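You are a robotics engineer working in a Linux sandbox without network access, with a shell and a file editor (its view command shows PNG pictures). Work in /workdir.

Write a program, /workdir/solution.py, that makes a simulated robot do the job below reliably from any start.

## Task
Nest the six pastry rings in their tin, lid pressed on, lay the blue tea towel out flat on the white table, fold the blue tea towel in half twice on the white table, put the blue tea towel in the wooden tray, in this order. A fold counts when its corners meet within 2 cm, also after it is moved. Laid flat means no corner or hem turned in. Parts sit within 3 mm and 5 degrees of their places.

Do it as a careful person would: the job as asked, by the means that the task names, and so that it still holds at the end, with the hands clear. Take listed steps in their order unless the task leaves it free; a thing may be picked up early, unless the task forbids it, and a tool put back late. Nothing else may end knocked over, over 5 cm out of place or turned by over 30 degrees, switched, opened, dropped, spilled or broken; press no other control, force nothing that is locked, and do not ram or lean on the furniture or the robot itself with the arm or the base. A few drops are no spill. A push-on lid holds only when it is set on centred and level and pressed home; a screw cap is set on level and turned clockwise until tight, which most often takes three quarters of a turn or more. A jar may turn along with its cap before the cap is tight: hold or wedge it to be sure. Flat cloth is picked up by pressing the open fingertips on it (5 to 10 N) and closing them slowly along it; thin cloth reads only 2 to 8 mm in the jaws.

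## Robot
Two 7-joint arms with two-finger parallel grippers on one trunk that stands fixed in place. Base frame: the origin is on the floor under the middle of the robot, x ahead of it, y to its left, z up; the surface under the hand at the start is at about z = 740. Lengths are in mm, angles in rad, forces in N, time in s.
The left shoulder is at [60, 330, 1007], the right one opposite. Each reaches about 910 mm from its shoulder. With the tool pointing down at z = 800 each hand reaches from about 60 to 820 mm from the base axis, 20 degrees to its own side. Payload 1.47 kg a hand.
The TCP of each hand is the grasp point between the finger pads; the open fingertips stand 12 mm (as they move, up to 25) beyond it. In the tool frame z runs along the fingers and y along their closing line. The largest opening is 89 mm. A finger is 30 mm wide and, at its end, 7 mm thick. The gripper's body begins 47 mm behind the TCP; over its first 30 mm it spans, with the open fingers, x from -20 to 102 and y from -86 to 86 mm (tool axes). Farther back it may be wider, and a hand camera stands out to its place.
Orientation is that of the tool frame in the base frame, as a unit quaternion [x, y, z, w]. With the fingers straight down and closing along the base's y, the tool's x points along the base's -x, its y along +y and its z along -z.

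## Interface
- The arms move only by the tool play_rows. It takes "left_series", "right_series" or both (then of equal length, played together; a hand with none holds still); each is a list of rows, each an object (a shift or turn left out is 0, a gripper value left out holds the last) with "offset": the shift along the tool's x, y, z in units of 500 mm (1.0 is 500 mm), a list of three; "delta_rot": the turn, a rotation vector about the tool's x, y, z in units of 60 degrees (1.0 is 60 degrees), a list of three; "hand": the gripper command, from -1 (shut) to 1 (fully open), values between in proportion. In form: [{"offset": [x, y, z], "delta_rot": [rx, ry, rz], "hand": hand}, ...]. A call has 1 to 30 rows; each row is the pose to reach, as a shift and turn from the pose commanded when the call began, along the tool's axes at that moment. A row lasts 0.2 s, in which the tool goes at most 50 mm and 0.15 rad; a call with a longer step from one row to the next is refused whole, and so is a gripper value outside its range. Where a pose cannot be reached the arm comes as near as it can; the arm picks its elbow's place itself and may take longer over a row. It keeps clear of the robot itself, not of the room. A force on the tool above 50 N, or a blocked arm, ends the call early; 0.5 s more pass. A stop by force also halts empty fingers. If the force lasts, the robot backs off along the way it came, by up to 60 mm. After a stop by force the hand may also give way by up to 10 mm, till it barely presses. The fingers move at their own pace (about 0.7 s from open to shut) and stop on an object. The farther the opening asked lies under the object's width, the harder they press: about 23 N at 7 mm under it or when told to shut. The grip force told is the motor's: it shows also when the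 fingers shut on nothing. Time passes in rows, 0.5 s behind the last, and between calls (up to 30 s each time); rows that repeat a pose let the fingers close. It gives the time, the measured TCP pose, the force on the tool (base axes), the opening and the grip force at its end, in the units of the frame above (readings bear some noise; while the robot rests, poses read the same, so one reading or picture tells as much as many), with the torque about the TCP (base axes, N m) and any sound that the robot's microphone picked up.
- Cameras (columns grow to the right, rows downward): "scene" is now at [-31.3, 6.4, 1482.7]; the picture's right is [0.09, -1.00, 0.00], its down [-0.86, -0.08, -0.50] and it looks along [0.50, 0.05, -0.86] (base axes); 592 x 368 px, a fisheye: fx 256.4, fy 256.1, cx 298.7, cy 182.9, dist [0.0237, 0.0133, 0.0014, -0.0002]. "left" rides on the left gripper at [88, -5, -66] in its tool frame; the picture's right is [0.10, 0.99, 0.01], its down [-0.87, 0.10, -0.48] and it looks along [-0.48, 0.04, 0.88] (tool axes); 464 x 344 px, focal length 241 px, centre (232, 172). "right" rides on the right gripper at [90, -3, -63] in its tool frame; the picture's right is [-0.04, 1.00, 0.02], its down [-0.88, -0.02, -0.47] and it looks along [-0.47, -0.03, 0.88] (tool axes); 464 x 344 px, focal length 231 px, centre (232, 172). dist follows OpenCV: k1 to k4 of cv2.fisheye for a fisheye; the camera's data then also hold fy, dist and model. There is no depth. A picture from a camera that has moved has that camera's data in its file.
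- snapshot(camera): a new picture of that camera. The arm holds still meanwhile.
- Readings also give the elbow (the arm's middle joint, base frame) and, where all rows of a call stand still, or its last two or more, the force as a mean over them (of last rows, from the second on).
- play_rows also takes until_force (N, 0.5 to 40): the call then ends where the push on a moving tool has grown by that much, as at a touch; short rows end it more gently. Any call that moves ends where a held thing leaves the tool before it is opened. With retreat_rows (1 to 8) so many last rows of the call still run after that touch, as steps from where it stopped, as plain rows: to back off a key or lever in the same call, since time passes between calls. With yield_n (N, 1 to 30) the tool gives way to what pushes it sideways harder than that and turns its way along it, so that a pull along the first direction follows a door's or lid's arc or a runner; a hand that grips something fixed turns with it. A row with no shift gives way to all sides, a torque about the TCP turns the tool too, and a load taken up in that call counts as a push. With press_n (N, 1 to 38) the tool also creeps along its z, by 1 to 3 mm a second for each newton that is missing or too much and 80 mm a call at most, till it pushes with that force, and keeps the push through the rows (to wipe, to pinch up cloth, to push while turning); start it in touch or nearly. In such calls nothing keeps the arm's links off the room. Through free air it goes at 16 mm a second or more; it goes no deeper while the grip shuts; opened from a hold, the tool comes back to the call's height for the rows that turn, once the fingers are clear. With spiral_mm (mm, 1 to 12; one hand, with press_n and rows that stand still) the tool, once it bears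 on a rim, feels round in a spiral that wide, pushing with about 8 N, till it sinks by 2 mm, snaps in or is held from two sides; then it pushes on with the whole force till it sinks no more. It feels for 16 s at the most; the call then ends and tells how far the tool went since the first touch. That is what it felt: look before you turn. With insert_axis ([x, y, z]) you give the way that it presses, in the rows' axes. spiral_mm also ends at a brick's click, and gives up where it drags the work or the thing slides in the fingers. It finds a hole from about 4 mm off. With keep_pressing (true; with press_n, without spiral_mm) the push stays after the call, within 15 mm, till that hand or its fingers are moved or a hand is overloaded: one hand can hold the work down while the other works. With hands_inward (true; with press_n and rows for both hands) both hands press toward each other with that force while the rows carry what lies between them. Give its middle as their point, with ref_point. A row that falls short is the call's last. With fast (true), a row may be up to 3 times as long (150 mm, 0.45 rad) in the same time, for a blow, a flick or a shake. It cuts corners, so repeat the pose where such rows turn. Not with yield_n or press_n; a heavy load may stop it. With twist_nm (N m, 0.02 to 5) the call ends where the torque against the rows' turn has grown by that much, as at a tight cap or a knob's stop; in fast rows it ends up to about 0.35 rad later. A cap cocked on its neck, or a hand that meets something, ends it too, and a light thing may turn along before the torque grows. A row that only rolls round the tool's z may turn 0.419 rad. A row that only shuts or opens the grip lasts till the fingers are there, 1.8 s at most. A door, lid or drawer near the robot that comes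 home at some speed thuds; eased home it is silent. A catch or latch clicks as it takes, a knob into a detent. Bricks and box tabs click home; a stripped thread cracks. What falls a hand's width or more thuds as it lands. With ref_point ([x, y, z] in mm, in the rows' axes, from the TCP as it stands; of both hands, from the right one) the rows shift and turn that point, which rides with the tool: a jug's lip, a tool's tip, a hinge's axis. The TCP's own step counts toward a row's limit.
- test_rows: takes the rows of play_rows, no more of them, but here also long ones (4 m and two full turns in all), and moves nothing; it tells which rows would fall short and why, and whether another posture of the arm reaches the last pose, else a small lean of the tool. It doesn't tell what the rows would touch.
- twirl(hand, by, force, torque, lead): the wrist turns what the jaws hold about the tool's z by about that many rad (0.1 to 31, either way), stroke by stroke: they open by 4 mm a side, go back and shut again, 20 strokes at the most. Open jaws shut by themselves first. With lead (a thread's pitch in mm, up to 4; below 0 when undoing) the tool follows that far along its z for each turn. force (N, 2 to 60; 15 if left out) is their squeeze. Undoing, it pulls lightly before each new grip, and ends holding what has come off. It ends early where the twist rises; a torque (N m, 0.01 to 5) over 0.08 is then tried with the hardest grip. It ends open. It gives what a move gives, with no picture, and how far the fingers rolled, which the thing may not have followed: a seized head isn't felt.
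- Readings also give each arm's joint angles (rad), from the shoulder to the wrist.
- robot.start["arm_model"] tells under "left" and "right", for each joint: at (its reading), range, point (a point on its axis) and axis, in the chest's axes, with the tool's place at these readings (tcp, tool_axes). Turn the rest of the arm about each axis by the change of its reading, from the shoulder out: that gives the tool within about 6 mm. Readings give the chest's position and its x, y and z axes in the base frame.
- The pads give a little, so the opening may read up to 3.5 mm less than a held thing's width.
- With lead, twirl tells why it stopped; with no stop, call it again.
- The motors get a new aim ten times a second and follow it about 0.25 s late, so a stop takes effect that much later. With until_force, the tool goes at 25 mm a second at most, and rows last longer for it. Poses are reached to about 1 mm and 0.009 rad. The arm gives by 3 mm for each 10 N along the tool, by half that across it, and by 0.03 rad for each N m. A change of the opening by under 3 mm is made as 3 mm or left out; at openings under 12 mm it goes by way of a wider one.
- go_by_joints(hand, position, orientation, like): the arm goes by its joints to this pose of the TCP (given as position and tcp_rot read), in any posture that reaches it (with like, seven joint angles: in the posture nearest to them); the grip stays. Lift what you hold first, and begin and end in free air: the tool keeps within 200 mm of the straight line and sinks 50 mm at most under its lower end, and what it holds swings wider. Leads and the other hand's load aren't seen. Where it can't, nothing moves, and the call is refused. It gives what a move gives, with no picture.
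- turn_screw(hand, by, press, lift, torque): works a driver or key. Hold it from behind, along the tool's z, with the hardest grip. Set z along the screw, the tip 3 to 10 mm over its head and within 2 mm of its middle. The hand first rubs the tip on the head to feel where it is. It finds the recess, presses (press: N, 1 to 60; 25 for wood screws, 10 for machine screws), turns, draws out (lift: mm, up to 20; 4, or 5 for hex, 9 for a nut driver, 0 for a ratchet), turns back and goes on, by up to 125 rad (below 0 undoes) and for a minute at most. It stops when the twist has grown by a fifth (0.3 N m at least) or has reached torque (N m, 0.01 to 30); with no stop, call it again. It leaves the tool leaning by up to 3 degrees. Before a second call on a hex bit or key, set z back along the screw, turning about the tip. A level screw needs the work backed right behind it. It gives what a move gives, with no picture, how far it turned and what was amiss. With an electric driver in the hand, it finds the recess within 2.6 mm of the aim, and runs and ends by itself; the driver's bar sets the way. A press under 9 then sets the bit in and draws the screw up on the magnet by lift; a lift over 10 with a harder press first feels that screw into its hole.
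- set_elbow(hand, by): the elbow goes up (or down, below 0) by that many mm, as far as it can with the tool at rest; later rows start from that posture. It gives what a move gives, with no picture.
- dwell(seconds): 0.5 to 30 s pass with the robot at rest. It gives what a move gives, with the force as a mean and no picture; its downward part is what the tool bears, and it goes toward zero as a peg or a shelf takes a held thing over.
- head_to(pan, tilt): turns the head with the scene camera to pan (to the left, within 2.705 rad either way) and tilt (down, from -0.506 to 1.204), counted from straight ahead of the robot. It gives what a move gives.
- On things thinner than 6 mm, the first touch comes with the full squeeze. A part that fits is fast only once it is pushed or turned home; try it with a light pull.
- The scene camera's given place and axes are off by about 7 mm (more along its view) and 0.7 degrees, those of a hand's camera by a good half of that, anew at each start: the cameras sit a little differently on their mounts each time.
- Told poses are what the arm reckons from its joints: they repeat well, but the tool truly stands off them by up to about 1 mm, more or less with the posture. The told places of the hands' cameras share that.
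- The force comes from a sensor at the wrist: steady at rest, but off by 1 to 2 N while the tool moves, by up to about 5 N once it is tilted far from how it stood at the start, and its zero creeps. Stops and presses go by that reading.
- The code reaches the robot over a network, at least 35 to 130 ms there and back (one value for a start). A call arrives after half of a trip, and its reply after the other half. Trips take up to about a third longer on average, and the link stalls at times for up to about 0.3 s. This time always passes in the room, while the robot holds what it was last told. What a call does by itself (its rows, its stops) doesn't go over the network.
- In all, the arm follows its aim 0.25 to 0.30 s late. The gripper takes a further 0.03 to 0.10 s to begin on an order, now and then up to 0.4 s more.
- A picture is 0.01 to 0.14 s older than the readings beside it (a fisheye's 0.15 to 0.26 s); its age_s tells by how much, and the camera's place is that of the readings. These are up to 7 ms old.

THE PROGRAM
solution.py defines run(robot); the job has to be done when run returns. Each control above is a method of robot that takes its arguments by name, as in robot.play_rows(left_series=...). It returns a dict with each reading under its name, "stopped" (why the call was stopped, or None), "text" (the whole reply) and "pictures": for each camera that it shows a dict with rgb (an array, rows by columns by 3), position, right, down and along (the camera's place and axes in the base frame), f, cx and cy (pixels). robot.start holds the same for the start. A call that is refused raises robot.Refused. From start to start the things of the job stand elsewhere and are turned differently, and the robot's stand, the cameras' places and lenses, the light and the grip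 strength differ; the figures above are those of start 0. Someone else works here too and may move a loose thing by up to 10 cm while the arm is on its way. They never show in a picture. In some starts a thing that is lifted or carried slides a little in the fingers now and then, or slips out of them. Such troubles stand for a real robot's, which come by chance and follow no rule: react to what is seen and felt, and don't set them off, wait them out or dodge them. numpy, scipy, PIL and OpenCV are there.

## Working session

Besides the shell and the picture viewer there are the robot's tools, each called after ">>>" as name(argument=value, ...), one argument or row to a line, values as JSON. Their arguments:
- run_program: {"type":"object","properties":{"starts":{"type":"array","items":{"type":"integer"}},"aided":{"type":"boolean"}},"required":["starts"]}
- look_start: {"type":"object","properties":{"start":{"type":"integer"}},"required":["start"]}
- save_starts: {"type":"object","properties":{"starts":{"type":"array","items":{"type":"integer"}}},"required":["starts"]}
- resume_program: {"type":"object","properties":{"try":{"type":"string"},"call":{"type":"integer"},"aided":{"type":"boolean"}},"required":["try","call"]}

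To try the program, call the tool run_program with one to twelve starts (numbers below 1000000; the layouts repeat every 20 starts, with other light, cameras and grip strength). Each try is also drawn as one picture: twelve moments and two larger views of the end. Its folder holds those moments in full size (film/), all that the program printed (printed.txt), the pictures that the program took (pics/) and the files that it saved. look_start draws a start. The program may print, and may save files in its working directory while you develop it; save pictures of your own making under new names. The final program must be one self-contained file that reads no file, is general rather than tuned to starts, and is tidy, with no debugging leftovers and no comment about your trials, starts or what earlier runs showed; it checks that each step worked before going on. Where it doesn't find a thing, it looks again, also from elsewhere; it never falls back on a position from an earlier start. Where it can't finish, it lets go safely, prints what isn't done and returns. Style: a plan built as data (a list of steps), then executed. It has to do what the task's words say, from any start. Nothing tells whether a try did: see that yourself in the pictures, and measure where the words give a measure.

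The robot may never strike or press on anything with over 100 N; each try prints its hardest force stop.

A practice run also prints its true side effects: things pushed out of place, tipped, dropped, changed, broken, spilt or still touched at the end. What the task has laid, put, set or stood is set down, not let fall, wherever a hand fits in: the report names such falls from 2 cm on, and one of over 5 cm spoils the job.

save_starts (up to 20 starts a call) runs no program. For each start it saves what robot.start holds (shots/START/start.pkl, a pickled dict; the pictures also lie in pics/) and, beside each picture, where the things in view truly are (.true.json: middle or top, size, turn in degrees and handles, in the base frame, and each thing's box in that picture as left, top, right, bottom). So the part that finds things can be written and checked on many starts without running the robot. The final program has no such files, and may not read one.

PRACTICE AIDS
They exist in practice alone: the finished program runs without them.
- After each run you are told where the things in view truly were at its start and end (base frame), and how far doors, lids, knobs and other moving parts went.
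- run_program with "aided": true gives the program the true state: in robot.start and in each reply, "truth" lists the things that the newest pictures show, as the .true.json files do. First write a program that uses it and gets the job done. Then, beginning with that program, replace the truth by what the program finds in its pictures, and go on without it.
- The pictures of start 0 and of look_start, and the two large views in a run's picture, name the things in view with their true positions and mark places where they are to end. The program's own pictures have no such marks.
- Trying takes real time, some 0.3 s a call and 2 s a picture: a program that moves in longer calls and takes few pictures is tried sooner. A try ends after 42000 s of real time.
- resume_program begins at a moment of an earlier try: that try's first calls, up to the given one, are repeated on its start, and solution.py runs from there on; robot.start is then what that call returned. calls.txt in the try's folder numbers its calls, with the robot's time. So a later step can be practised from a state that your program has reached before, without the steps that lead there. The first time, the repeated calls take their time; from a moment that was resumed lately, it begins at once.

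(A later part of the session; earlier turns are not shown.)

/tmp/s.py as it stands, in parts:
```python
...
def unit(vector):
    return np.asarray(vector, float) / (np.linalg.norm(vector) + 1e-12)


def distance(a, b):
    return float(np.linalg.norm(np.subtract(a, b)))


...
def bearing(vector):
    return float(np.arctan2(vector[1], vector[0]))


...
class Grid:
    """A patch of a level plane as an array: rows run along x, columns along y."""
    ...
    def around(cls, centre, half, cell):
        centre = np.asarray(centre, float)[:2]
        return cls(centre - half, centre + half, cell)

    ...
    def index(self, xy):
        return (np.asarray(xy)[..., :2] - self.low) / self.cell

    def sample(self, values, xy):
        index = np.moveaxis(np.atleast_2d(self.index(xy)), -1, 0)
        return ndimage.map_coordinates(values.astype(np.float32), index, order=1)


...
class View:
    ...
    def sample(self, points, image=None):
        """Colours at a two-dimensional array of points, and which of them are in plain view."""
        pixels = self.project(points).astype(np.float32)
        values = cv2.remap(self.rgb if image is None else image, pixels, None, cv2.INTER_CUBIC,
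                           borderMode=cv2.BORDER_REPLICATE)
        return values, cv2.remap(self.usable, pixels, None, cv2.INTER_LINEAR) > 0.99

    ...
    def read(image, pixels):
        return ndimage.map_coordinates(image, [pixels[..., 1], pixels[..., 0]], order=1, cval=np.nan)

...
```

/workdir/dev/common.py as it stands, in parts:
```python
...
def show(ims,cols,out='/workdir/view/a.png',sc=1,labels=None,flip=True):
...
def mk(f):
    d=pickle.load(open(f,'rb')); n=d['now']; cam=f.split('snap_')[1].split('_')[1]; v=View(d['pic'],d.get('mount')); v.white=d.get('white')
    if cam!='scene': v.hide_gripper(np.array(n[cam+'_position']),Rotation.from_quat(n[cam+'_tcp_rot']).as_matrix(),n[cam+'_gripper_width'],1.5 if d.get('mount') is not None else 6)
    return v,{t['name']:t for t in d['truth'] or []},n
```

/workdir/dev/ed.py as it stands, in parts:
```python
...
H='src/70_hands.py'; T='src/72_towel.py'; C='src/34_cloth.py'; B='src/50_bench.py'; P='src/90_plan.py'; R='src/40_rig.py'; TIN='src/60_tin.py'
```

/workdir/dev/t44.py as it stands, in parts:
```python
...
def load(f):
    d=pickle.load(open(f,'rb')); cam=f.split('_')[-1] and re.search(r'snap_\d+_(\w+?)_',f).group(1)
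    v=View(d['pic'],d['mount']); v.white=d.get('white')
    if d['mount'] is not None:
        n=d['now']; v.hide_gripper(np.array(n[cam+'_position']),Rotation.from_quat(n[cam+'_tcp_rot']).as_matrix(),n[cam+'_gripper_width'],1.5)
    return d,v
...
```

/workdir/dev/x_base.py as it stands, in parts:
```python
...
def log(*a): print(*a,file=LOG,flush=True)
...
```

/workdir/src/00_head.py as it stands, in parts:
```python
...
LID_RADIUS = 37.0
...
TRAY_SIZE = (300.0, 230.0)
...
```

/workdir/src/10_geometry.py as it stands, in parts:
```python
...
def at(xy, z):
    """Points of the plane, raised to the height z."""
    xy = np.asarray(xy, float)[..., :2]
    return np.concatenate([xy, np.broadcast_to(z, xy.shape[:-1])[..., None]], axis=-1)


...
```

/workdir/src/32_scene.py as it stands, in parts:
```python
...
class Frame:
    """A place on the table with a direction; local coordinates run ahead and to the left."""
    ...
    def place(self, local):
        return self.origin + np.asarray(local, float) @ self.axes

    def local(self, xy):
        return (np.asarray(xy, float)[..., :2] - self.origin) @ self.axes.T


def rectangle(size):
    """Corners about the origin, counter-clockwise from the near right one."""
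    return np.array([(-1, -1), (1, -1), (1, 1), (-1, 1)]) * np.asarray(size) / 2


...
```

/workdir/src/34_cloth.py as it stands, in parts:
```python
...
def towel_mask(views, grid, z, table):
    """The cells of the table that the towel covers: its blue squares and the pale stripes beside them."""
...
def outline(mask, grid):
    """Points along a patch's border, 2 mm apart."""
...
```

```bash
cd /workdir && diff <(sed -n '/def fold(self)/,/def slide_to_edge/p' src_bak083/72_towel.py) <(sed -n '/def fold(self)/,/def slide_to_edge/p' src/72_towel.py); diff src_bak083/34_cloth.py src/34_cloth.py; grep -h "^< gather" runs/100_*/log.txt | cut -c1-200; grep -h "^< gather" runs/083_*/log.txt | cut -c1-200; python3 - <<'E'
import pickle,glob
f=sorted(glob.glob('/workdir/runs/100_start100/snap_075*'))[0]
d=pickle.load(open(f,'rb'))
print([t for t in d['truth'] if 'blue' in t['name']])
E
```

```text
8,9c8,9
<         hands.gather({hand: (crease.place((0, SIDE[hand] * span / 2)), crease.yaw + SIDE[hand] * np.pi / 2, (0.0, 0.0))
<                       for hand in HANDS}, 46)
---
>         hands.gather({hand: (crease.place((ahead, SIDE[hand] * span / 2)), crease.yaw + SIDE[hand] * np.pi / 2)
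>                       for hand, ahead in zip(HANDS, (0.5, -2.5))}, 46)
18c18
<     """A four-sided outline: its corners, counter-clockwise from the near right one, and its deepest flaw."""
---
>     """A four-sided outline: its corners, counter-clockwise from the near right one, how blunt they are, and its worst flaw."""
19a20
>     blunt: np.ndarray
48c49
<         values, in_view = view.sample(points, (blue - red) * (blue > -0.12) * (view.rgb[..., 0] < 250))
---
>         values, in_view = view.sample(points, (blue - red) * (blue > -0.12) * (view.rgb[..., 0] < 240))
70c71,72
<     mask = near & (dye > 0.075 + np.clip(np.median(dye[around]) if around.any() else 0, -0.03, 0.05))
---
>     total, weight = (cv2.GaussianBlur(around * layer, (0, 0), 12 / grid.cell) for layer in (dye.clip(-0.04, 0.16), 1.0))
>     mask = near & (dye > 0.075 + total / (weight + 1e-4))
159c161
<     return Sheet(corners, float(max(off.max(), blunt.max())))
---
>     return Sheet(corners, blunt, float(max(off.max(), blunt.max())))
< gather (., {left:([585.5, 154.2], 1.71), right:([624.2, -137.1], -1.43)}, 46) -> None (2.30, 2.30)
< gather (., {left:([490.2, 118.3], 1.43), right:([445.9, -178.9], -1.71)}, 46) -> None (2.40, 2.40)
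< gather (., {left:([538.2, 55.0], 1.68), right:([567.4, -238.4], -1.46)}, 46) -> None (2.30, 2.30)
< gather (., {left:([627.8, 6.2], 1.52), right:([609.9, -289.6], -1.62)}, 46) -> None (2.40, 2.40)
< gather (., {left:([605.2, 167.9], 1.61), right:([613.9, -127.5], -1.53)}, 46) -> None (2.40, 2.40)
< gather (., {left:([475.8, 62.4], 1.60), right:([482.1, -236.3], -1.54)}, 46) -> None (2.30, 2.30)
< gather (., {left:([543.9, 71.9], 1.39), right:([487.9, -220.5], -1.75)}, 46) -> None (2.40, 2.40)
< gather (., {left:([543.4, -85.9], 1.41), right:([493.9, -375.8], -1.73)}, 46) -> None (2.30, 2.70)
< gather (., {left:([621.7, -9.0], 1.43), right:([576.8, -300.6], -1.71)}, 46) -> None (2.50, 2.50)
< gather (., {left:([551.5, 116.4], 1.47), right:([520.5, -173.4], -1.67)}, 46) -> None (2.30, 2.30)
< gather (., {left:([476.6, 138.2], 1.72), right:([519.3, -157.6], -1.42)}, 46) -> None (2.40, 2.40)
< gather (., {left:([523.3, 147.1], 1.59), right:([526.0, -151.7], -1.55)}, 46) -> None (2.40, 2.40)
< gather (., {left:([585.7, 158.8], 1.60, (0.00, 0.00)), right:([594.8, -138.7], -1.54, (0.00, 0.00))}, 46) -> None (2.30, 2.30)
< gather (., {right:([619.7, -308.6], -1.57, (0.00, 0.00))}, 60) -> None (88.50, 8.40)
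< gather (., {left:([601.1, 185.6], 1.54, (0.00, 0.00)), right:([591.3, -111.9], -1.60, (0.00, 0.00))}, 46) -> None (2.30, 2.30)
< gather (., {left:([567.9, 33.9], 1.66, (0.00, 0.00)), right:([593.0, -260.9], -1.49, (0.00, 0.00))}, 46) -> None (2.40, 2.40)
< gather (., {right:([561.4, -440.9], -1.57, (0.00, 0.00))}, 60) -> None (88.40, 2.40)
< gather (., {left:([566.5, 30.9], 1.67, (0.00, 0.00)), right:([596.2, -263.8], -1.47, (0.00, 0.00))}, 46) -> None (2.40, 2.40)
< gather (., {left:([518.2, 73.5], 1.44, (0.00, 0.00)), right:([479.6, -221.8], -1.70, (0.00, 0.00))}, 46) -> None (2.40, 2.80)
< gather (., {right:([472.6, -450.2], -1.57, (0.00, 0.00))}, 60) -> None (88.40, 12.00)
< gather (., {left:([545.1, -71.3], 1.40, (0.00, 0.00)), right:([495.3, -365.5], -1.74, (0.00, 0.00))}, 46) -> None (2.40, 2.40)
< gather (., {left:([543.9, -88.6], 1.44, (0.00, 0.00)), right:([503.6, -385.3], -1.71, (0.00, 0.00))}, 46) -> None (2.40, 2.40)
< gather (., {left:([577.1, 55.6], 1.51, (0.00, 0.00)), right:([559.8, -242.6], -1.63, (0.00, 0.00))}, 46) -> None (2.40, 2.40)
< gather (., {left:([521.2, 41.4], 1.67, (0.00, 0.00)), right:([551.7, -255.9], -1.47, (0.00, 0.00))}, 46) -> None (2.50, 2.50)
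< gather (., {left:([552.9, 78.4], 1.63, (0.00, 0.00)), right:([571.5, -218.8], -1.51, (0.00, 0.00))}, 46) -> None (2.60, 2.60)
< gather (., {right:([489.1, -428.2], -1.57, (0.00, 0.00))}, 60) -> None (89.00, 6.70)
< gather (., {left:([544.0, 72.7], 1.62, (0.00, 0.00)), right:([557.4, -225.7], -1.53, (0.00, 0.00))}, 46) -> None (2.60, 2.60)
< gather (., {left:([467.7, 116.4], 1.49, (0.00, 0.00)), right:([444.2, -180.7], -1.65, (0.00, 0.00))}, 46) -> None (2.40, 2.40)
< gather (., {right:([405.6, -399.0], -1.57, (0.00, 0.00))}, 60) -> None (88.80, 12.00)
< gather (., {left:([462.5, 111.1], 1.53, (0.00, 0.00)), right:([451.4, -187.7], -1.61, (0.00, 0.00))}, 46) -> None (2.40, 2.40)
[{'name': 'blue tea towel', 'centre': [606.0, 5.0, 738.0], 'corners': [[349.0, 136.0, 740.0], [396.0, -188.0, 738.0], [861.0, -123.0, 738.0], [816.0, 196.0, 738.0]], 'top_z': 746.0, 'own_corners': [[349.0, 136.0, 740.0], [396.0, -188.0, 738.0], [861.0, -123.0, 738.0], [816.0, 196.0, 738.0]], 'lies_open': 0.99}]
```

```bash
cd /workdir && cat > dev/t47.py <<'E'
import re,ast,os
exec(open('/workdir/dev/common.py').read())
for d in sys.argv[1:]:
    L=open(d+'/log.txt').read().split('\n'); S=[l for l in L if l.startswith('STATE')]
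    if not S: continue
    s=ast.literal_eval(S[0].split(' ',2)[2]); tab=Frame(np.array(s['table'][0]),s['table'][1]); order=None
    f=lambda v:'(%d,%d|%d)'%tuple(np.round(v))
    for i,l in enumerate(L):
        m=re.search(r'TOWEL (\[\[.*\]\])',l)
        if m: c=np.array(ast.literal_eval(m.group(1)),float); c=np.c_[tab.local(c),c[:,2]-s['z']]
        if l.startswith('< sheet (., 0)'):
            k=np.argsort(c[:,0]); near=k[:2][np.argsort(c[k[:2],1])]; far=k[2:][np.argsort(c[k[2:],1])]; order=[far[0],near[0],near[1],far[1]]; c0=c[order]
        if l.startswith('< gather (., {left'):
            g=[tab.local(np.array(ast.literal_eval(x))) for x in re.findall(r'\((\[.*?\])',l)]
        if l.startswith('< fold (.)'):
            q=c[order]
            uR,uL=unit((c0[0]-c0[1])[:2]),unit((c0[3]-c0[2])[:2])
            print(d[5:8]+'_'+d[14:],'len R%.0f L%.0f'%(distance(c0[0],c0[1]),distance(c0[2],c0[3])),'a R%.1f L%.1f'%((g[1]-(c0[0]+c0[1])[:2]/2)@uR,(g[0]-(c0[2]+c0[3])[:2]/2)@uL),'edge R%.1f L%.1f near%.1f far%.1f crease%.1f'%tuple(np.degrees([bearing(uR),bearing(uL),bearing(c0[2]-c0[1])-np.pi/2,bearing(c0[3]-c0[0])-np.pi/2,bearing(g[0]-g[1])-np.pi/2])),'in R%.0f L%.0f'%(g[1][1]-(c0[0]+c0[1])[1]/2,(c0[2]+c0[3])[1]/2-g[0][1]),'mid %.0f'%((g[0]+g[1])[1]/2),'-> R%s L%s'%(f(q[1]-q[0]),f(q[2]-q[3])))
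E
python3 dev/t47.py runs/075_* runs/083_* runs/100_*
```

```text
075_48 len R470 L470 a R0.7 L2.4 edge R1.9 L1.9 near2.4 far2.4 crease2.1 in R17 L14 mid -84 -> R(-1,6|1) L(0,3|1)
075_52 len R469 L474 a R1.8 L-0.9 edge R-1.5 L-2.6 near-2.4 far-3.4 crease-2.5 in R17 L12 mid -136 -> R(1,-7|3) L(-3,-5|1)
075_55 len R472 L470 a R1.3 L0.7 edge R-1.3 L-2.1 near-2.4 far-2.0 crease-2.1 in R15 L18 mid -13 -> R(1,-6|0) L(-2,-6|2)
075_61 len R468 L467 a R1.2 L-0.9 edge R-0.2 L-0.0 near-0.7 far-0.6 crease-0.3 in R16 L12 mid -22 -> R(2,2|15) L(4,-4|14)
075_65 len R473 L473 a R-2.3 L0.3 edge R1.3 L0.7 near2.0 far2.0 crease1.6 in R16 L14 mid -126 -> R(3,11|6) L(1,4|1)
083_64 len R470 L469 a R0.1 L-0.0 edge R1.7 L1.5 near2.1 far2.3 crease2.3 in R16 L14 mid 12 -> R(0,10|1) L(2,7|0)
083_64 len R470 L454 a R-1.3 L11.8 edge R-1.8 L-4.2 near-0.7 far2.5 crease-1.4 in R15 L9 mid 39 -> R(-4,8|0) L(-17,21|-4)
083_66 len R472 L470 a R-0.5 L3.7 edge R2.2 L0.2 near2.1 far2.6 crease1.6 in R16 L12 mid -128 -> R(0,4|9) L(-1,6|7)
083_66 len R470 L464 a R-2.7 L-0.8 edge R2.6 L1.9 near2.3 far3.3 crease2.5 in R15 L14 mid -131 -> R(-1,4|6) L(3,6|7)
083_69 len R473 L467 a R-1.0 L3.8 edge R-2.3 L-3.1 near-2.4 far-1.3 crease-2.7 in R17 L11 mid -53 -> R(0,0|3) L(-1,2|8)
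083_70 len R469 L470 a R-0.6 L-0.0 edge R-2.2 L-2.3 near-2.4 far-2.6 crease-2.6 in R15 L11 mid -189 -> R(2,-2|6) L(-2,-6|1)
083_70 len R457 L471 a R9.7 L-1.1 edge R1.7 L-0.7 near-1.3 far-4.0 crease-0.7 in R5 L18 mid -207 -> R(-16,-17|-6) L(1,-5|2)
083_74 len R471 L475 a R1.0 L1.0 edge R-1.7 L-2.7 near-1.4 far-2.2 crease-1.8 in R14 L13 mid -87 -> R(0,-1|2) L(1,-2|2)
083_76 len R470 L471 a R0.4 L-0.4 edge R1.6 L1.1 near1.7 far1.6 crease1.9 in R17 L13 mid -125 -> R(-1,6|0) L(1,4|0)
083_79 len R469 L472 a R1.8 L-0.4 edge R2.2 L2.0 near1.5 far1.0 crease1.6 in R18 L11 mid -79 -> R(2,-4|8) L(1,-9|1)
083_79 len R464 L470 a R-2.6 L2.7 edge R0.1 L-0.4 near2.0 far0.8 crease0.6 in R15 L12 mid -85 -> R(2,10|11) L(0,5|14)
083_81 len R471 L472 a R-1.0 L1.9 edge R-0.3 L-0.9 near0.3 far0.2 crease-0.3 in R16 L14 mid -14 -> R(2,6|3) L(0,4|0)
083_81 len R469 L470 a R2.8 L3.2 edge R1.8 L1.7 near2.3 far2.0 crease2.1 in R14 L16 mid -20 -> R(-2,7|1) L(-1,4|2)
100_100 len R470 L471 a R-1.7 L1.5 edge R2.2 L1.6 near2.5 far2.3 crease1.8 in R19 L12 mid -17 -> R(-5,10|-2) L(2,8|2)
100_101 len R469 L472 a R-3.1 L3.0 edge R-2.6 L-2.5 near-2.1 far-2.6 crease-3.5 in R19 L14 mid -8 -> R(-3,1|5) L(-1,-4|10)
100_103 len R471 L471 a R-2.5 L2.5 edge R1.5 L0.5 near1.8 far1.8 crease0.9 in R19 L14 mid -113 -> R(-3,6|0) L(0,8|3)
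100_105 len R470 L472 a R-2.4 L3.0 edge R1.8 L1.2 near2.2 far1.8 crease1.0 in R16 L12 mid -122 -> R(-3,8|0) L(1,3|9)
100_107 len R467 L463 a R-6.0 L4.4 edge R-2.0 L-3.0 near-1.1 far-0.3 crease-2.6 in R16 L12 mid 2 -> R(-1,9|3) L(0,5|7)
100_108 len R469 L474 a R-1.8 L3.5 edge R2.1 L1.0 near2.6 far1.8 crease1.2 in R16 L16 mid -87 -> R(-3,7|0) L(-2,7|3)
100_109 len R470 L441 a R-0.1 L13.1 edge R-5.1 L-5.3 near-6.2 far-1.1 crease-6.1 in R15 L13 mid -52 -> R(3,0|17) L(-22,-12|3)
100_110 len R474 L472 a R-0.3 L-0.0 edge R-1.9 L-1.9 near-2.7 far-2.4 crease-2.7 in R21 L17 mid -201 -> R(-1,-4|3) L(-1,-8|0)
100_112 len R468 L471 a R-0.7 L-1.5 edge R-1.9 L-2.6 near-2.8 far-3.3 crease-3.0 in R18 L12 mid -130 -> R(-2,-4|5) L(1,-5|8)
100_113 len R465 L473 a R-6.4 L1.0 edge R-1.8 L-1.8 near0.2 far-1.2 crease-1.9 in R18 L15 mid -10 -> R(-2,14|7) L(5,4|17)
100_115 len R469 L469 a R-6.7 L2.2 edge R4.1 L3.1 near4.8 far4.8 crease3.2 in R16 L10 mid -32 -> R(1,5|1) L(1,4|1)
100_117 len R471 L473 a R-3.1 L1.8 edge R2.0 L0.5 near2.0 far1.7 crease1.0 in R17 L14 mid -0 -> R(-4,6|0) L(-2,8|4)
```

```bash
cd /workdir && cat dev/t36.py; python3 dev/t36.py runs/100_*
```

```text
import re,ast,os
exec(open('/workdir/dev/common.py').read())
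ims=[];lab=[]
def gap(c): return -1 if c is None else int(cdist(c,c).max())
for d in sys.argv[1:]:
    L=open(d+'/log.txt').read().split('\n'); pre=edge=None; cl=''
    for i,l in enumerate(L):
        m=re.search(r'TOWEL (\[\[.*\]\])',l); c=np.array(ast.literal_eval(m.group(1))) if m else None
        if ' snap ' in l: sn=int(l.split()[2])
        if l.startswith('< sheet (., 2)'): pre=c
        if l.startswith('< slide_to_edge (., 2'): edge=c
        if l.startswith('< clasp'): cl=l.split('(')[-1]
        if l.startswith('< put_away'):
            j=next(j for j in range(i,len(L)) if ' snap ' in L[j] and 'right' in L[j]); n=int(L[j].split()[2]); v,T,_=mk(glob.glob(d+'/snap_%03d*'%n)[0]); t=T['linen tray']; tr=Frame(np.array(t['top'][:2]),np.radians(t['yaw']+90))
            c=np.array(T['blue tea towel']['own_corners']); s=re.search(r'sides(.*?\]) flaw([\d.]+)',L[j+2])
            print(d[5:],n,'call',L[j].split()[0],'gaps',gap(pre),gap(edge),gap(c),'grip',cl,np.c_[tr.local(c),c[:,2]-t['top'][2]].round().astype(int).tolist(),s.groups() if s else L[j+1][:50],'top',T['blue tea towel']['top_z']-t['top'][2])
            G=Grid((-165,-130),(165,130),1.0); ims.append(v.sample(at(tr.place(G.xy),t['top'][2]+5))[0]*1.3); lab.append('%s:%d g%d'%(d[14:],n,gap(c)))
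show(ims,5,labels=lab)
100_start100 96 call #381 gaps 17 17 17 grip 4.90, 6.10) [[-101, 95, 11], [-98, 88, 3], [-89, 102, 1], [-101, 95, 10]] ('[237, 159, 234, 171]', '7.8') top 22.0
100_start103 137 call #438 gaps 18 18 23 grip 4.70, 6.80) [[-93, 93, 8], [-97, 80, 2], [-80, 97, 1], [-96, 90, 8]] ('[235, 167, 237, 174]', '6.8') top 19.0
100_start105 93 call #368 gaps 14 18 15 grip 4.30, 4.30) [[-110, 73, 13], [-111, 73, 1], [-108, 83, 1], [-108, 76, 8]] ('[237, 170, 229, 180]', '8.3') top 22.0
100_start107 122 call #465 gaps 23 27 19 grip 3.60, 12.40) [[-108, 81, 18], [-103, 71, 1], [-102, 84, 1], [-106, 82, 2]] ('[243, 154, 228, 170]', '14.6') top 24.0
100_start110 109 call #426 gaps 35 35 26 grip 4.00, 4.80) [[-104, 86, 9], [-114, 88, 2], [-113, 86, 1], [-89, 94, 7]] ('[228, 163, 235, 169]', '12.8') top 21.0
100_start112 136 call #457 gaps 19 27 30 grip 4.40, 4.40) [[-117, 82, 7], [-97, 95, 1], [-114, 84, 1], [-115, 77, 18]] ('[232, 160, 234, 176]', '14.8') top 24.0
100_start113 98 call #382 gaps 31 30 27 grip 4.30, 13.30) [[-109, 87, 21], [-121, 72, 1], [-111, 86, 1], [-114, 84, 3]] ('[239, 164, 224, 179]', '7.5') top 21.0
100_start115 147 call #547 gaps 18 18 27 grip 4.30, 4.10) [[-109, 92, 5], [-84, 81, 1], [-95, 71, 1], [-94, 83, 1]] ('[235, 166, 232, 173]', '6.8') top 16.0
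100_start117 91 call #342 gaps 20 20 19 grip 4.40, 5.90) [[-100, 94, 9], [-108, 78, 4], [-97, 93, 0], [-102, 89, 9]] ('[238, 167, 230, 174]', '8.9') top 20.0
```

```bash
cd /workdir && cat > dev/t48.py <<'E'
import re,ast,os
exec(open('/workdir/dev/common.py').read())
for d in sys.argv[1:]:
    L=open(d+'/log.txt').read().split('\n'); S=[l for l in L if l.startswith('STATE')]
    if not S: continue
    s=ast.literal_eval(S[0].split(' ',2)[2]); tab=Frame(np.array(s['table'][0]),s['table'][1]); order=None
    f=lambda v:'(%d,%d|%d)'%tuple(np.round(v))
    for i,l in enumerate(L):
        m=re.search(r'TOWEL (\[\[.*\]\])',l)
        if m: C=np.array(ast.literal_eval(m.group(1)),float); c=np.c_[tab.local(C),C[:,2]-s['z']]
        m=re.search(r"\('r', (\[.*?\])",l)
        if m: r=np.array(ast.literal_eval(m.group(1)))
        if l.startswith('< sheet (., 0)'):
            k=np.argsort(c[:,0]); near=k[:2][np.argsort(c[k[:2],1])]; far=k[2:][np.argsort(c[k[2:],1])]; order=[near[0],far[0],far[1],near[1]]
        if l.startswith('< lying_end'):
            m=re.search(r'Frame\((\[.*?\]) (.*?)\)',l); E=Frame(np.array(ast.literal_eval(m.group(1))),np.radians(float(m.group(2))))
            loc=lambda C:np.c_[E.local(C),C[:,2]-s['z']]; h=loc(C[order]); hand=loc(r[None])[0]
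        if l.startswith('< fold_again'):
            q=loc(C[order]); print(d[5:8]+'_'+d[14:],'yaw%.0f'%np.degrees(E.yaw-tab.yaw),'bottom',f(h[0]),f(h[1]),'inhand',f(h[2]-hand),f(h[3]-hand),'-> ',*map(f,q))
E
python3 dev/t48.py runs/083_* runs/100_*
```

```text
083_64 yaw-3 bottom (14,3|10) (-1,5|9) inhand (-1,4|2) (1,13|9) ->  (10,2|2) (-5,6|3) (-1,-4|7) (-2,-3|9)
083_66 yaw2 bottom (9,-2|6) (0,4|8) inhand (0,3|7) (1,14|16) ->  (9,-3|3) (-1,4|4) (-9,0|3) (-12,2|7)
083_69 yaw1 bottom (9,0|6) (-1,5|11) inhand (-1,13|13) (0,20|19) ->  (7,-1|1) (-3,5|1) (-10,-2|1) (-9,-2|9)
083_70 yaw-2 bottom (3,2|1) (-2,11|1) inhand (0,9|10) (1,14|12) ->  (1,3|1) (-4,9|1) (-6,-6|2) (-6,-1|4)
083_70 yaw4 bottom (10,-4|4) (18,15|3) inhand (0,10|15) (1,18|19) ->  (10,-4|3) (16,15|3) (-10,-2|1) (-12,9|4)
083_74 yaw1 bottom (3,1|4) (-2,9|2) inhand (0,9|14) (1,17|19) ->  (2,1|2) (-4,8|1) (-8,-5|1) (-12,3|2)
083_76 yaw0 bottom (13,1|11) (-1,7|7) inhand (0,2|5) (0,9|13) ->  (9,-1|3) (-5,7|1) (-5,-2|5) (-7,0|6)
083_79 yaw-2 bottom (3,2|1) (1,11|3) inhand (0,9|9) (1,14|9) ->  (1,2|1) (-2,10|2) (-6,-3|8) (-1,-1|9)
083_79 yaw-5 bottom (16,2|1) (3,13|1) inhand (-1,12|-11) (1,15|18) ->  (10,2|1) (-4,14|1) (4,10|1) (-11,3|10)
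083_81 yaw-6 bottom (10,1|1) (0,7|1) inhand (-1,5|8) (0,13|16) ->  (7,1|1) (-3,8|1) (-8,0|6) (-8,1|7)
083_81 yaw-7 bottom (18,7|14) (3,10|14) inhand (0,18|13) (-1,29|20) ->  (14,3|4) (2,7|2) (-12,5|6) (-14,8|6)
100_100 yaw-7 bottom (18,4|9) (5,9|2) inhand (0,2|6) (0,12|18) ->  (13,2|2) (-2,10|1) (3,2|10) (0,5|10)
100_101 yaw3 bottom (10,-7|1) (2,3|1) inhand (-1,13|15) (6,22|19) ->  (9,-7|1) (-1,2|1) (-7,6|7) (-6,23|11)
100_103 yaw-5 bottom (18,2|12) (4,11|3) inhand (0,3|6) (0,10|14) ->  (13,1|3) (-2,12|1) (1,4|8) (-2,5|9)
100_105 yaw-1 bottom (15,-1|7) (2,4|1) inhand (-1,2|3) (1,7|13) ->  (8,0|4) (-5,5|1) (0,7|7) (1,6|14)
100_107 yaw-3 bottom (18,2|1) (4,8|1) inhand (-1,7|7) (1,23|15) ->  (14,1|1) (-1,7|2) (0,7|4) (-3,8|16)
100_108 yaw-10 bottom (12,8|11) (-3,15|5) inhand (0,3|7) (-1,9|18) ->  (5,7|5) (-8,16|1) (2,5|11) (-2,4|14)
100_109 yaw6 bottom (-12,32|6) (60,-108|6) inhand (5,13|-4) (49,177|-125) ->  (-11,25|1) (111,-86|6) (-17,27|4) (162,134|19)
100_110 yaw5 bottom (1,-8|1) (0,-4|3) inhand (0,8|12) (1,9|11) ->  (1,-8|1) (0,-5|3) (-6,14|8) (0,14|9)
100_112 yaw-2 bottom (11,-1|1) (4,13|2) inhand (0,3|6) (0,12|10) ->  (6,-1|1) (-4,12|1) (7,2|11) (6,8|17)
100_113 yaw-1 bottom (23,0|1) (7,4|6) inhand (0,3|10) (-1,19|23) ->  (14,-4|1) (-1,3|2) (-2,4|4) (-6,11|19)
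100_115 yaw-7 bottom (16,6|5) (10,4|4) inhand (0,12|-14) (1,7|8) ->  (9,5|1) (3,6|2) (15,15|5) (4,1|9)
100_117 yaw-2 bottom (17,0|8) (3,9|2) inhand (0,5|2) (0,13|15) ->  (15,0|5) (1,9|0) (4,7|12) (-2,9|13)
```

```bash
cd /workdir && cat dev/common.py | head -50; cat dev/ed.py; cat > dev/t49.py <<'E'
import re,ast,os
exec(open('/workdir/dev/common.py').read())
ims=[];lab=[]
for d in sys.argv[1:]:
    L=open(d+'/log.txt').read().split('\n'); S=[l for l in L if l.startswith('STATE')]
    if not S: continue
    s=ast.literal_eval(S[0].split(' ',2)[2]); tab=Frame(np.array(s['table'][0]),s['table'][1]); order=None; sn=[]
    left=tab.local(np.array(s['tin']))[1]-LID_RADIUS; right=tab.local(Frame(np.array(s['tray'][0]),s['tray'][1]).place(rectangle(TRAY_SIZE)))[:,1].max()
    lane=Frame(tab.place((0,max((left+right)/2,left-220))),tab.yaw)
    f=lambda v:'(%d,%d|%d)'%tuple(np.round(v))
    for i,l in enumerate(L):
        if ' snap ' in l: sn.append(int(l.split()[2]))
        m=re.search(r'TOWEL (\[\[.*\]\])',l)
        if m: C=np.array(ast.literal_eval(m.group(1)),float); c=np.c_[tab.local(C),C[:,2]-s['z']]
        if l.startswith('< sheet (., 0)'):
            k=np.argsort(c[:,0]); near=k[:2][np.argsort(c[k[:2],1])]; far=k[2:][np.argsort(c[k[2:],1])]; order=[near[0],far[0],far[1],near[1]]
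        if l.startswith('< lying_end'): use=sn[-2:]; H=C
        if l.startswith('< fold_again'):
            views=[mk(glob.glob(d+'/snap_%03d*'%n)[0])[0] for n in use]
            grid=Grid.around(lane.place((100,0)),220,1.0); border=outline(towel_mask(views,grid,s['z']+3,tab),grid)
            depth,across=lane.local(border).T
            end=np.abs(across)<70; end&=depth<depth[end].min()+35
            slope,offset=np.polyfit(across[end],depth[end],1)
            edge=Frame(lane.place((offset,0)),lane.yaw-slope); ahead,aside=edge.local(border).T
            side=(np.abs(ahead-35)<20)&(aside<0)
            E=Frame(edge.place((0,np.median(aside[side]))),edge.yaw)
            loc=lambda C:np.c_[E.local(C),C[:,2]-s['z']]
            print(d[5:8]+'_'+d[14:],'yaw%.0f'%np.degrees(E.yaw-tab.yaw),lane.local(E.origin).round(),'bottom',*map(f,loc(H[order])[:2]),'->',*map(f,loc(C[order])))
            G=Grid((-20,-170),(230,170),1.0); P=lane.place(G.xy); im=np.where((G.xy[...,1]>0)[...,None],*[v.sample(at(P,s['z']+3))[0] for v in views]).astype(np.float32)*1.2
            for p in G.index(lane.local(border)).round().astype(int): cv2.circle(im,(int(p[1]),int(p[0])),0,(255,0,0),1)
            for p in G.index(lane.local(H[order][:2])).round().astype(int): cv2.circle(im,(int(p[1]),int(p[0])),2,(0,160,0),1)
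            ims.append(im); lab.append(d[14:])
show(ims[-12:],4,labels=lab[-12:])
E
python3 dev/t49.py runs/083_* runs/100_*
```

```text
import sys,glob,pickle,json,time
for _f in sorted(glob.glob('/workdir/src/*.py')): exec(compile(open(_f).read(),_f,'exec'))
def shot(i):
    s=pickle.load(open(f'/workdir/shots/{i}/start.pkl','rb')); th={}
    for c in ('scene','left','right'):
        for t in json.load(open(f'/workdir/shots/{i}/pics/000_{c}.true.json'))['things']: th[t['name']]=t
    return s,th
def load(f):
    d=pickle.load(open(f,'rb')); return d['pic'],{t['name']:t for t in d['truth'] or []},d['now']
def show(ims,cols,out='/workdir/view/a.png',sc=1,labels=None,flip=True):
    o=[]
    for k,im in enumerate(ims):
        im=np.clip(im,0,255).astype(np.uint8)
        if im.ndim==2: im=np.dstack([im]*3)
        if flip: im=im[::-1,::-1]
        im=cv2.resize(np.ascontiguousarray(im[:,:,::-1]),None,fx=sc,fy=sc,interpolation=cv2.INTER_AREA if sc<1 else cv2.INTER_CUBIC)
        if labels is not None: cv2.putText(im,str(labels[k]),(4,14),0,0.45,(0,255,255),1)
        o.append(im)
    H=max(i.shape[0] for i in o);W=max(i.shape[1] for i in o)
    o=[cv2.copyMakeBorder(i,0,H-i.shape[0],0,W-i.shape[1],0) for i in o]
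    while len(o)%cols: o.append(np.zeros_like(o[0]))
    cv2.imwrite(out,np.vstack([np.hstack(o[j:j+cols]) for j in range(0,len(o),cols)]))
def alltruth(d):
    t={}
    for f in sorted(glob.glob(d+'/snap*.pkl'))[:13][::-1]: t.update(load(f)[1])
    return t
def mk(f):
    d=pickle.load(open(f,'rb')); n=d['now']; cam=f.split('snap_')[1].split('_')[1]; v=View(d['pic'],d.get('mount')); v.white=d.get('white')
    if cam!='scene': v.hide_gripper(np.array(n[cam+'_position']),Rotation.from_quat(n[cam+'_tcp_rot']).as_matrix(),n[cam+'_gripper_width'],1.5 if d.get('mount') is not None else 6)
    return v,{t['name']:t for t in d['truth'] or []},n
def sub(path, old, new, cnt=1):
    s=open(path).read(); assert old in s,(path,old[:60]); open(path,'w').write(s.replace(old,new,cnt))
def between(path,a,b,new):
    s=open(path).read(); i=s.index(a); j=s.index(b,i) if b else len(s); open(path,'w').write(s[:i]+new+s[j:])
H='src/70_hands.py'; T='src/72_towel.py'; C='src/34_cloth.py'; B='src/50_bench.py'; P='src/90_plan.py'; R='src/40_rig.py'; TIN='src/60_tin.py'
083_64 yaw-5 [  71. -110.] bottom (15,2|10) (0,3|9) -> (11,0|2) (-4,4|3) (0,-6|7) (0,-5|9)
083_66 yaw1 [  85. -117.] bottom (11,-1|6) (1,4|8) -> (11,-2|3) (0,4|4) (-7,1|3) (-10,2|7)
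083_69 yaw-1 [  91. -128.] bottom (13,3|6) (4,7|11) -> (11,1|1) (2,6|1) (-6,0|1) (-5,0|9)
083_70 yaw-3 [  79. -143.] bottom (4,1|1) (0,9|1) -> (2,1|1) (-3,7|1) (-5,-8|2) (-4,-3|4)
083_70 yaw3 [ 102. -130.] bottom (11,-2|4) (19,17|3) -> (11,-2|3) (17,17|3) (-8,0|1) (-11,11|4)
083_74 yaw1 [  90. -137.] bottom (3,-1|4) (-2,7|2) -> (2,-1|2) (-4,6|1) (-9,-7|1) (-12,1|2)
083_76 yaw-1 [  83. -118.] bottom (15,0|11) (1,6|7) -> (11,-1|3) (-3,6|1) (-3,-3|5) (-5,-1|6)
083_79 yaw-3 [  78. -135.] bottom (4,1|1) (2,10|3) -> (2,1|1) (-1,9|2) (-5,-4|8) (0,-2|9)
083_79 yaw-6 [  71. -115.] bottom (17,-2|1) (5,9|1) -> (11,-2|1) (-3,10|1) (6,6|1) (-10,-1|10)
083_81 yaw-7 [  71. -115.] bottom (11,-3|1) (1,3|1) -> (8,-3|1) (-2,4|1) (-7,-4|6) (-7,-3|7)
083_81 yaw-7 [  79. -119.] bottom (18,3|14) (3,6|14) -> (14,-1|4) (2,2|2) (-12,0|6) (-13,3|6)
100_100 yaw-7 [  69. -117.] bottom (18,-1|9) (5,4|2) -> (13,-3|2) (-2,5|1) (3,-3|10) (0,0|10)
100_101 yaw3 [  93. -137.] bottom (10,-5|1) (2,5|1) -> (9,-5|1) (-1,4|1) (-7,8|7) (-6,25|11)
100_103 yaw-5 [  75. -118.] bottom (18,-2|12) (5,7|3) -> (13,-3|3) (-1,8|1) (1,0|8) (-2,1|9)
100_105 yaw-1 [  82. -115.] bottom (15,-1|7) (2,3|1) -> (8,-1|4) (-5,4|1) (0,6|7) (1,5|14)
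100_107 yaw-3 [  80. -114.] bottom (18,0|1) (4,6|1) -> (14,-1|1) (-1,6|2) (0,6|4) (-3,7|16)
100_108 yaw-12 [  60. -112.] bottom (14,1|11) (-1,7|5) -> (7,0|5) (-6,8|1) (5,-3|11) (1,-4|14)
100_109 yaw-6 [ 23. -42.] bottom (-18,28|6) (80,-95|6) -> (-15,21|1) (126,-63|6) (-21,22|4) (133,163|19)
100_110 yaw5 [  93. -133.] bottom (1,-4|1) (0,0|3) -> (1,-4|1) (0,-1|3) (-6,18|8) (0,18|9)
100_112 yaw-2 [  79. -136.] bottom (11,-2|1) (4,12|2) -> (6,-2|1) (-4,11|1) (7,1|11) (6,6|17)
100_113 yaw-1 [  89. -117.] bottom (23,-1|1) (7,3|6) -> (14,-5|1) (-1,3|2) (-2,3|4) (-6,10|19)
100_115 yaw-7 [  69. -105.] bottom (16,1|5) (10,-1|4) -> (9,0|1) (3,1|2) (15,10|5) (4,-4|9)
100_117 yaw-2 [  80. -114.] bottom (17,-1|8) (3,8|2) -> (15,-1|5) (1,8|0) (4,6|12) (-2,8|13)
```

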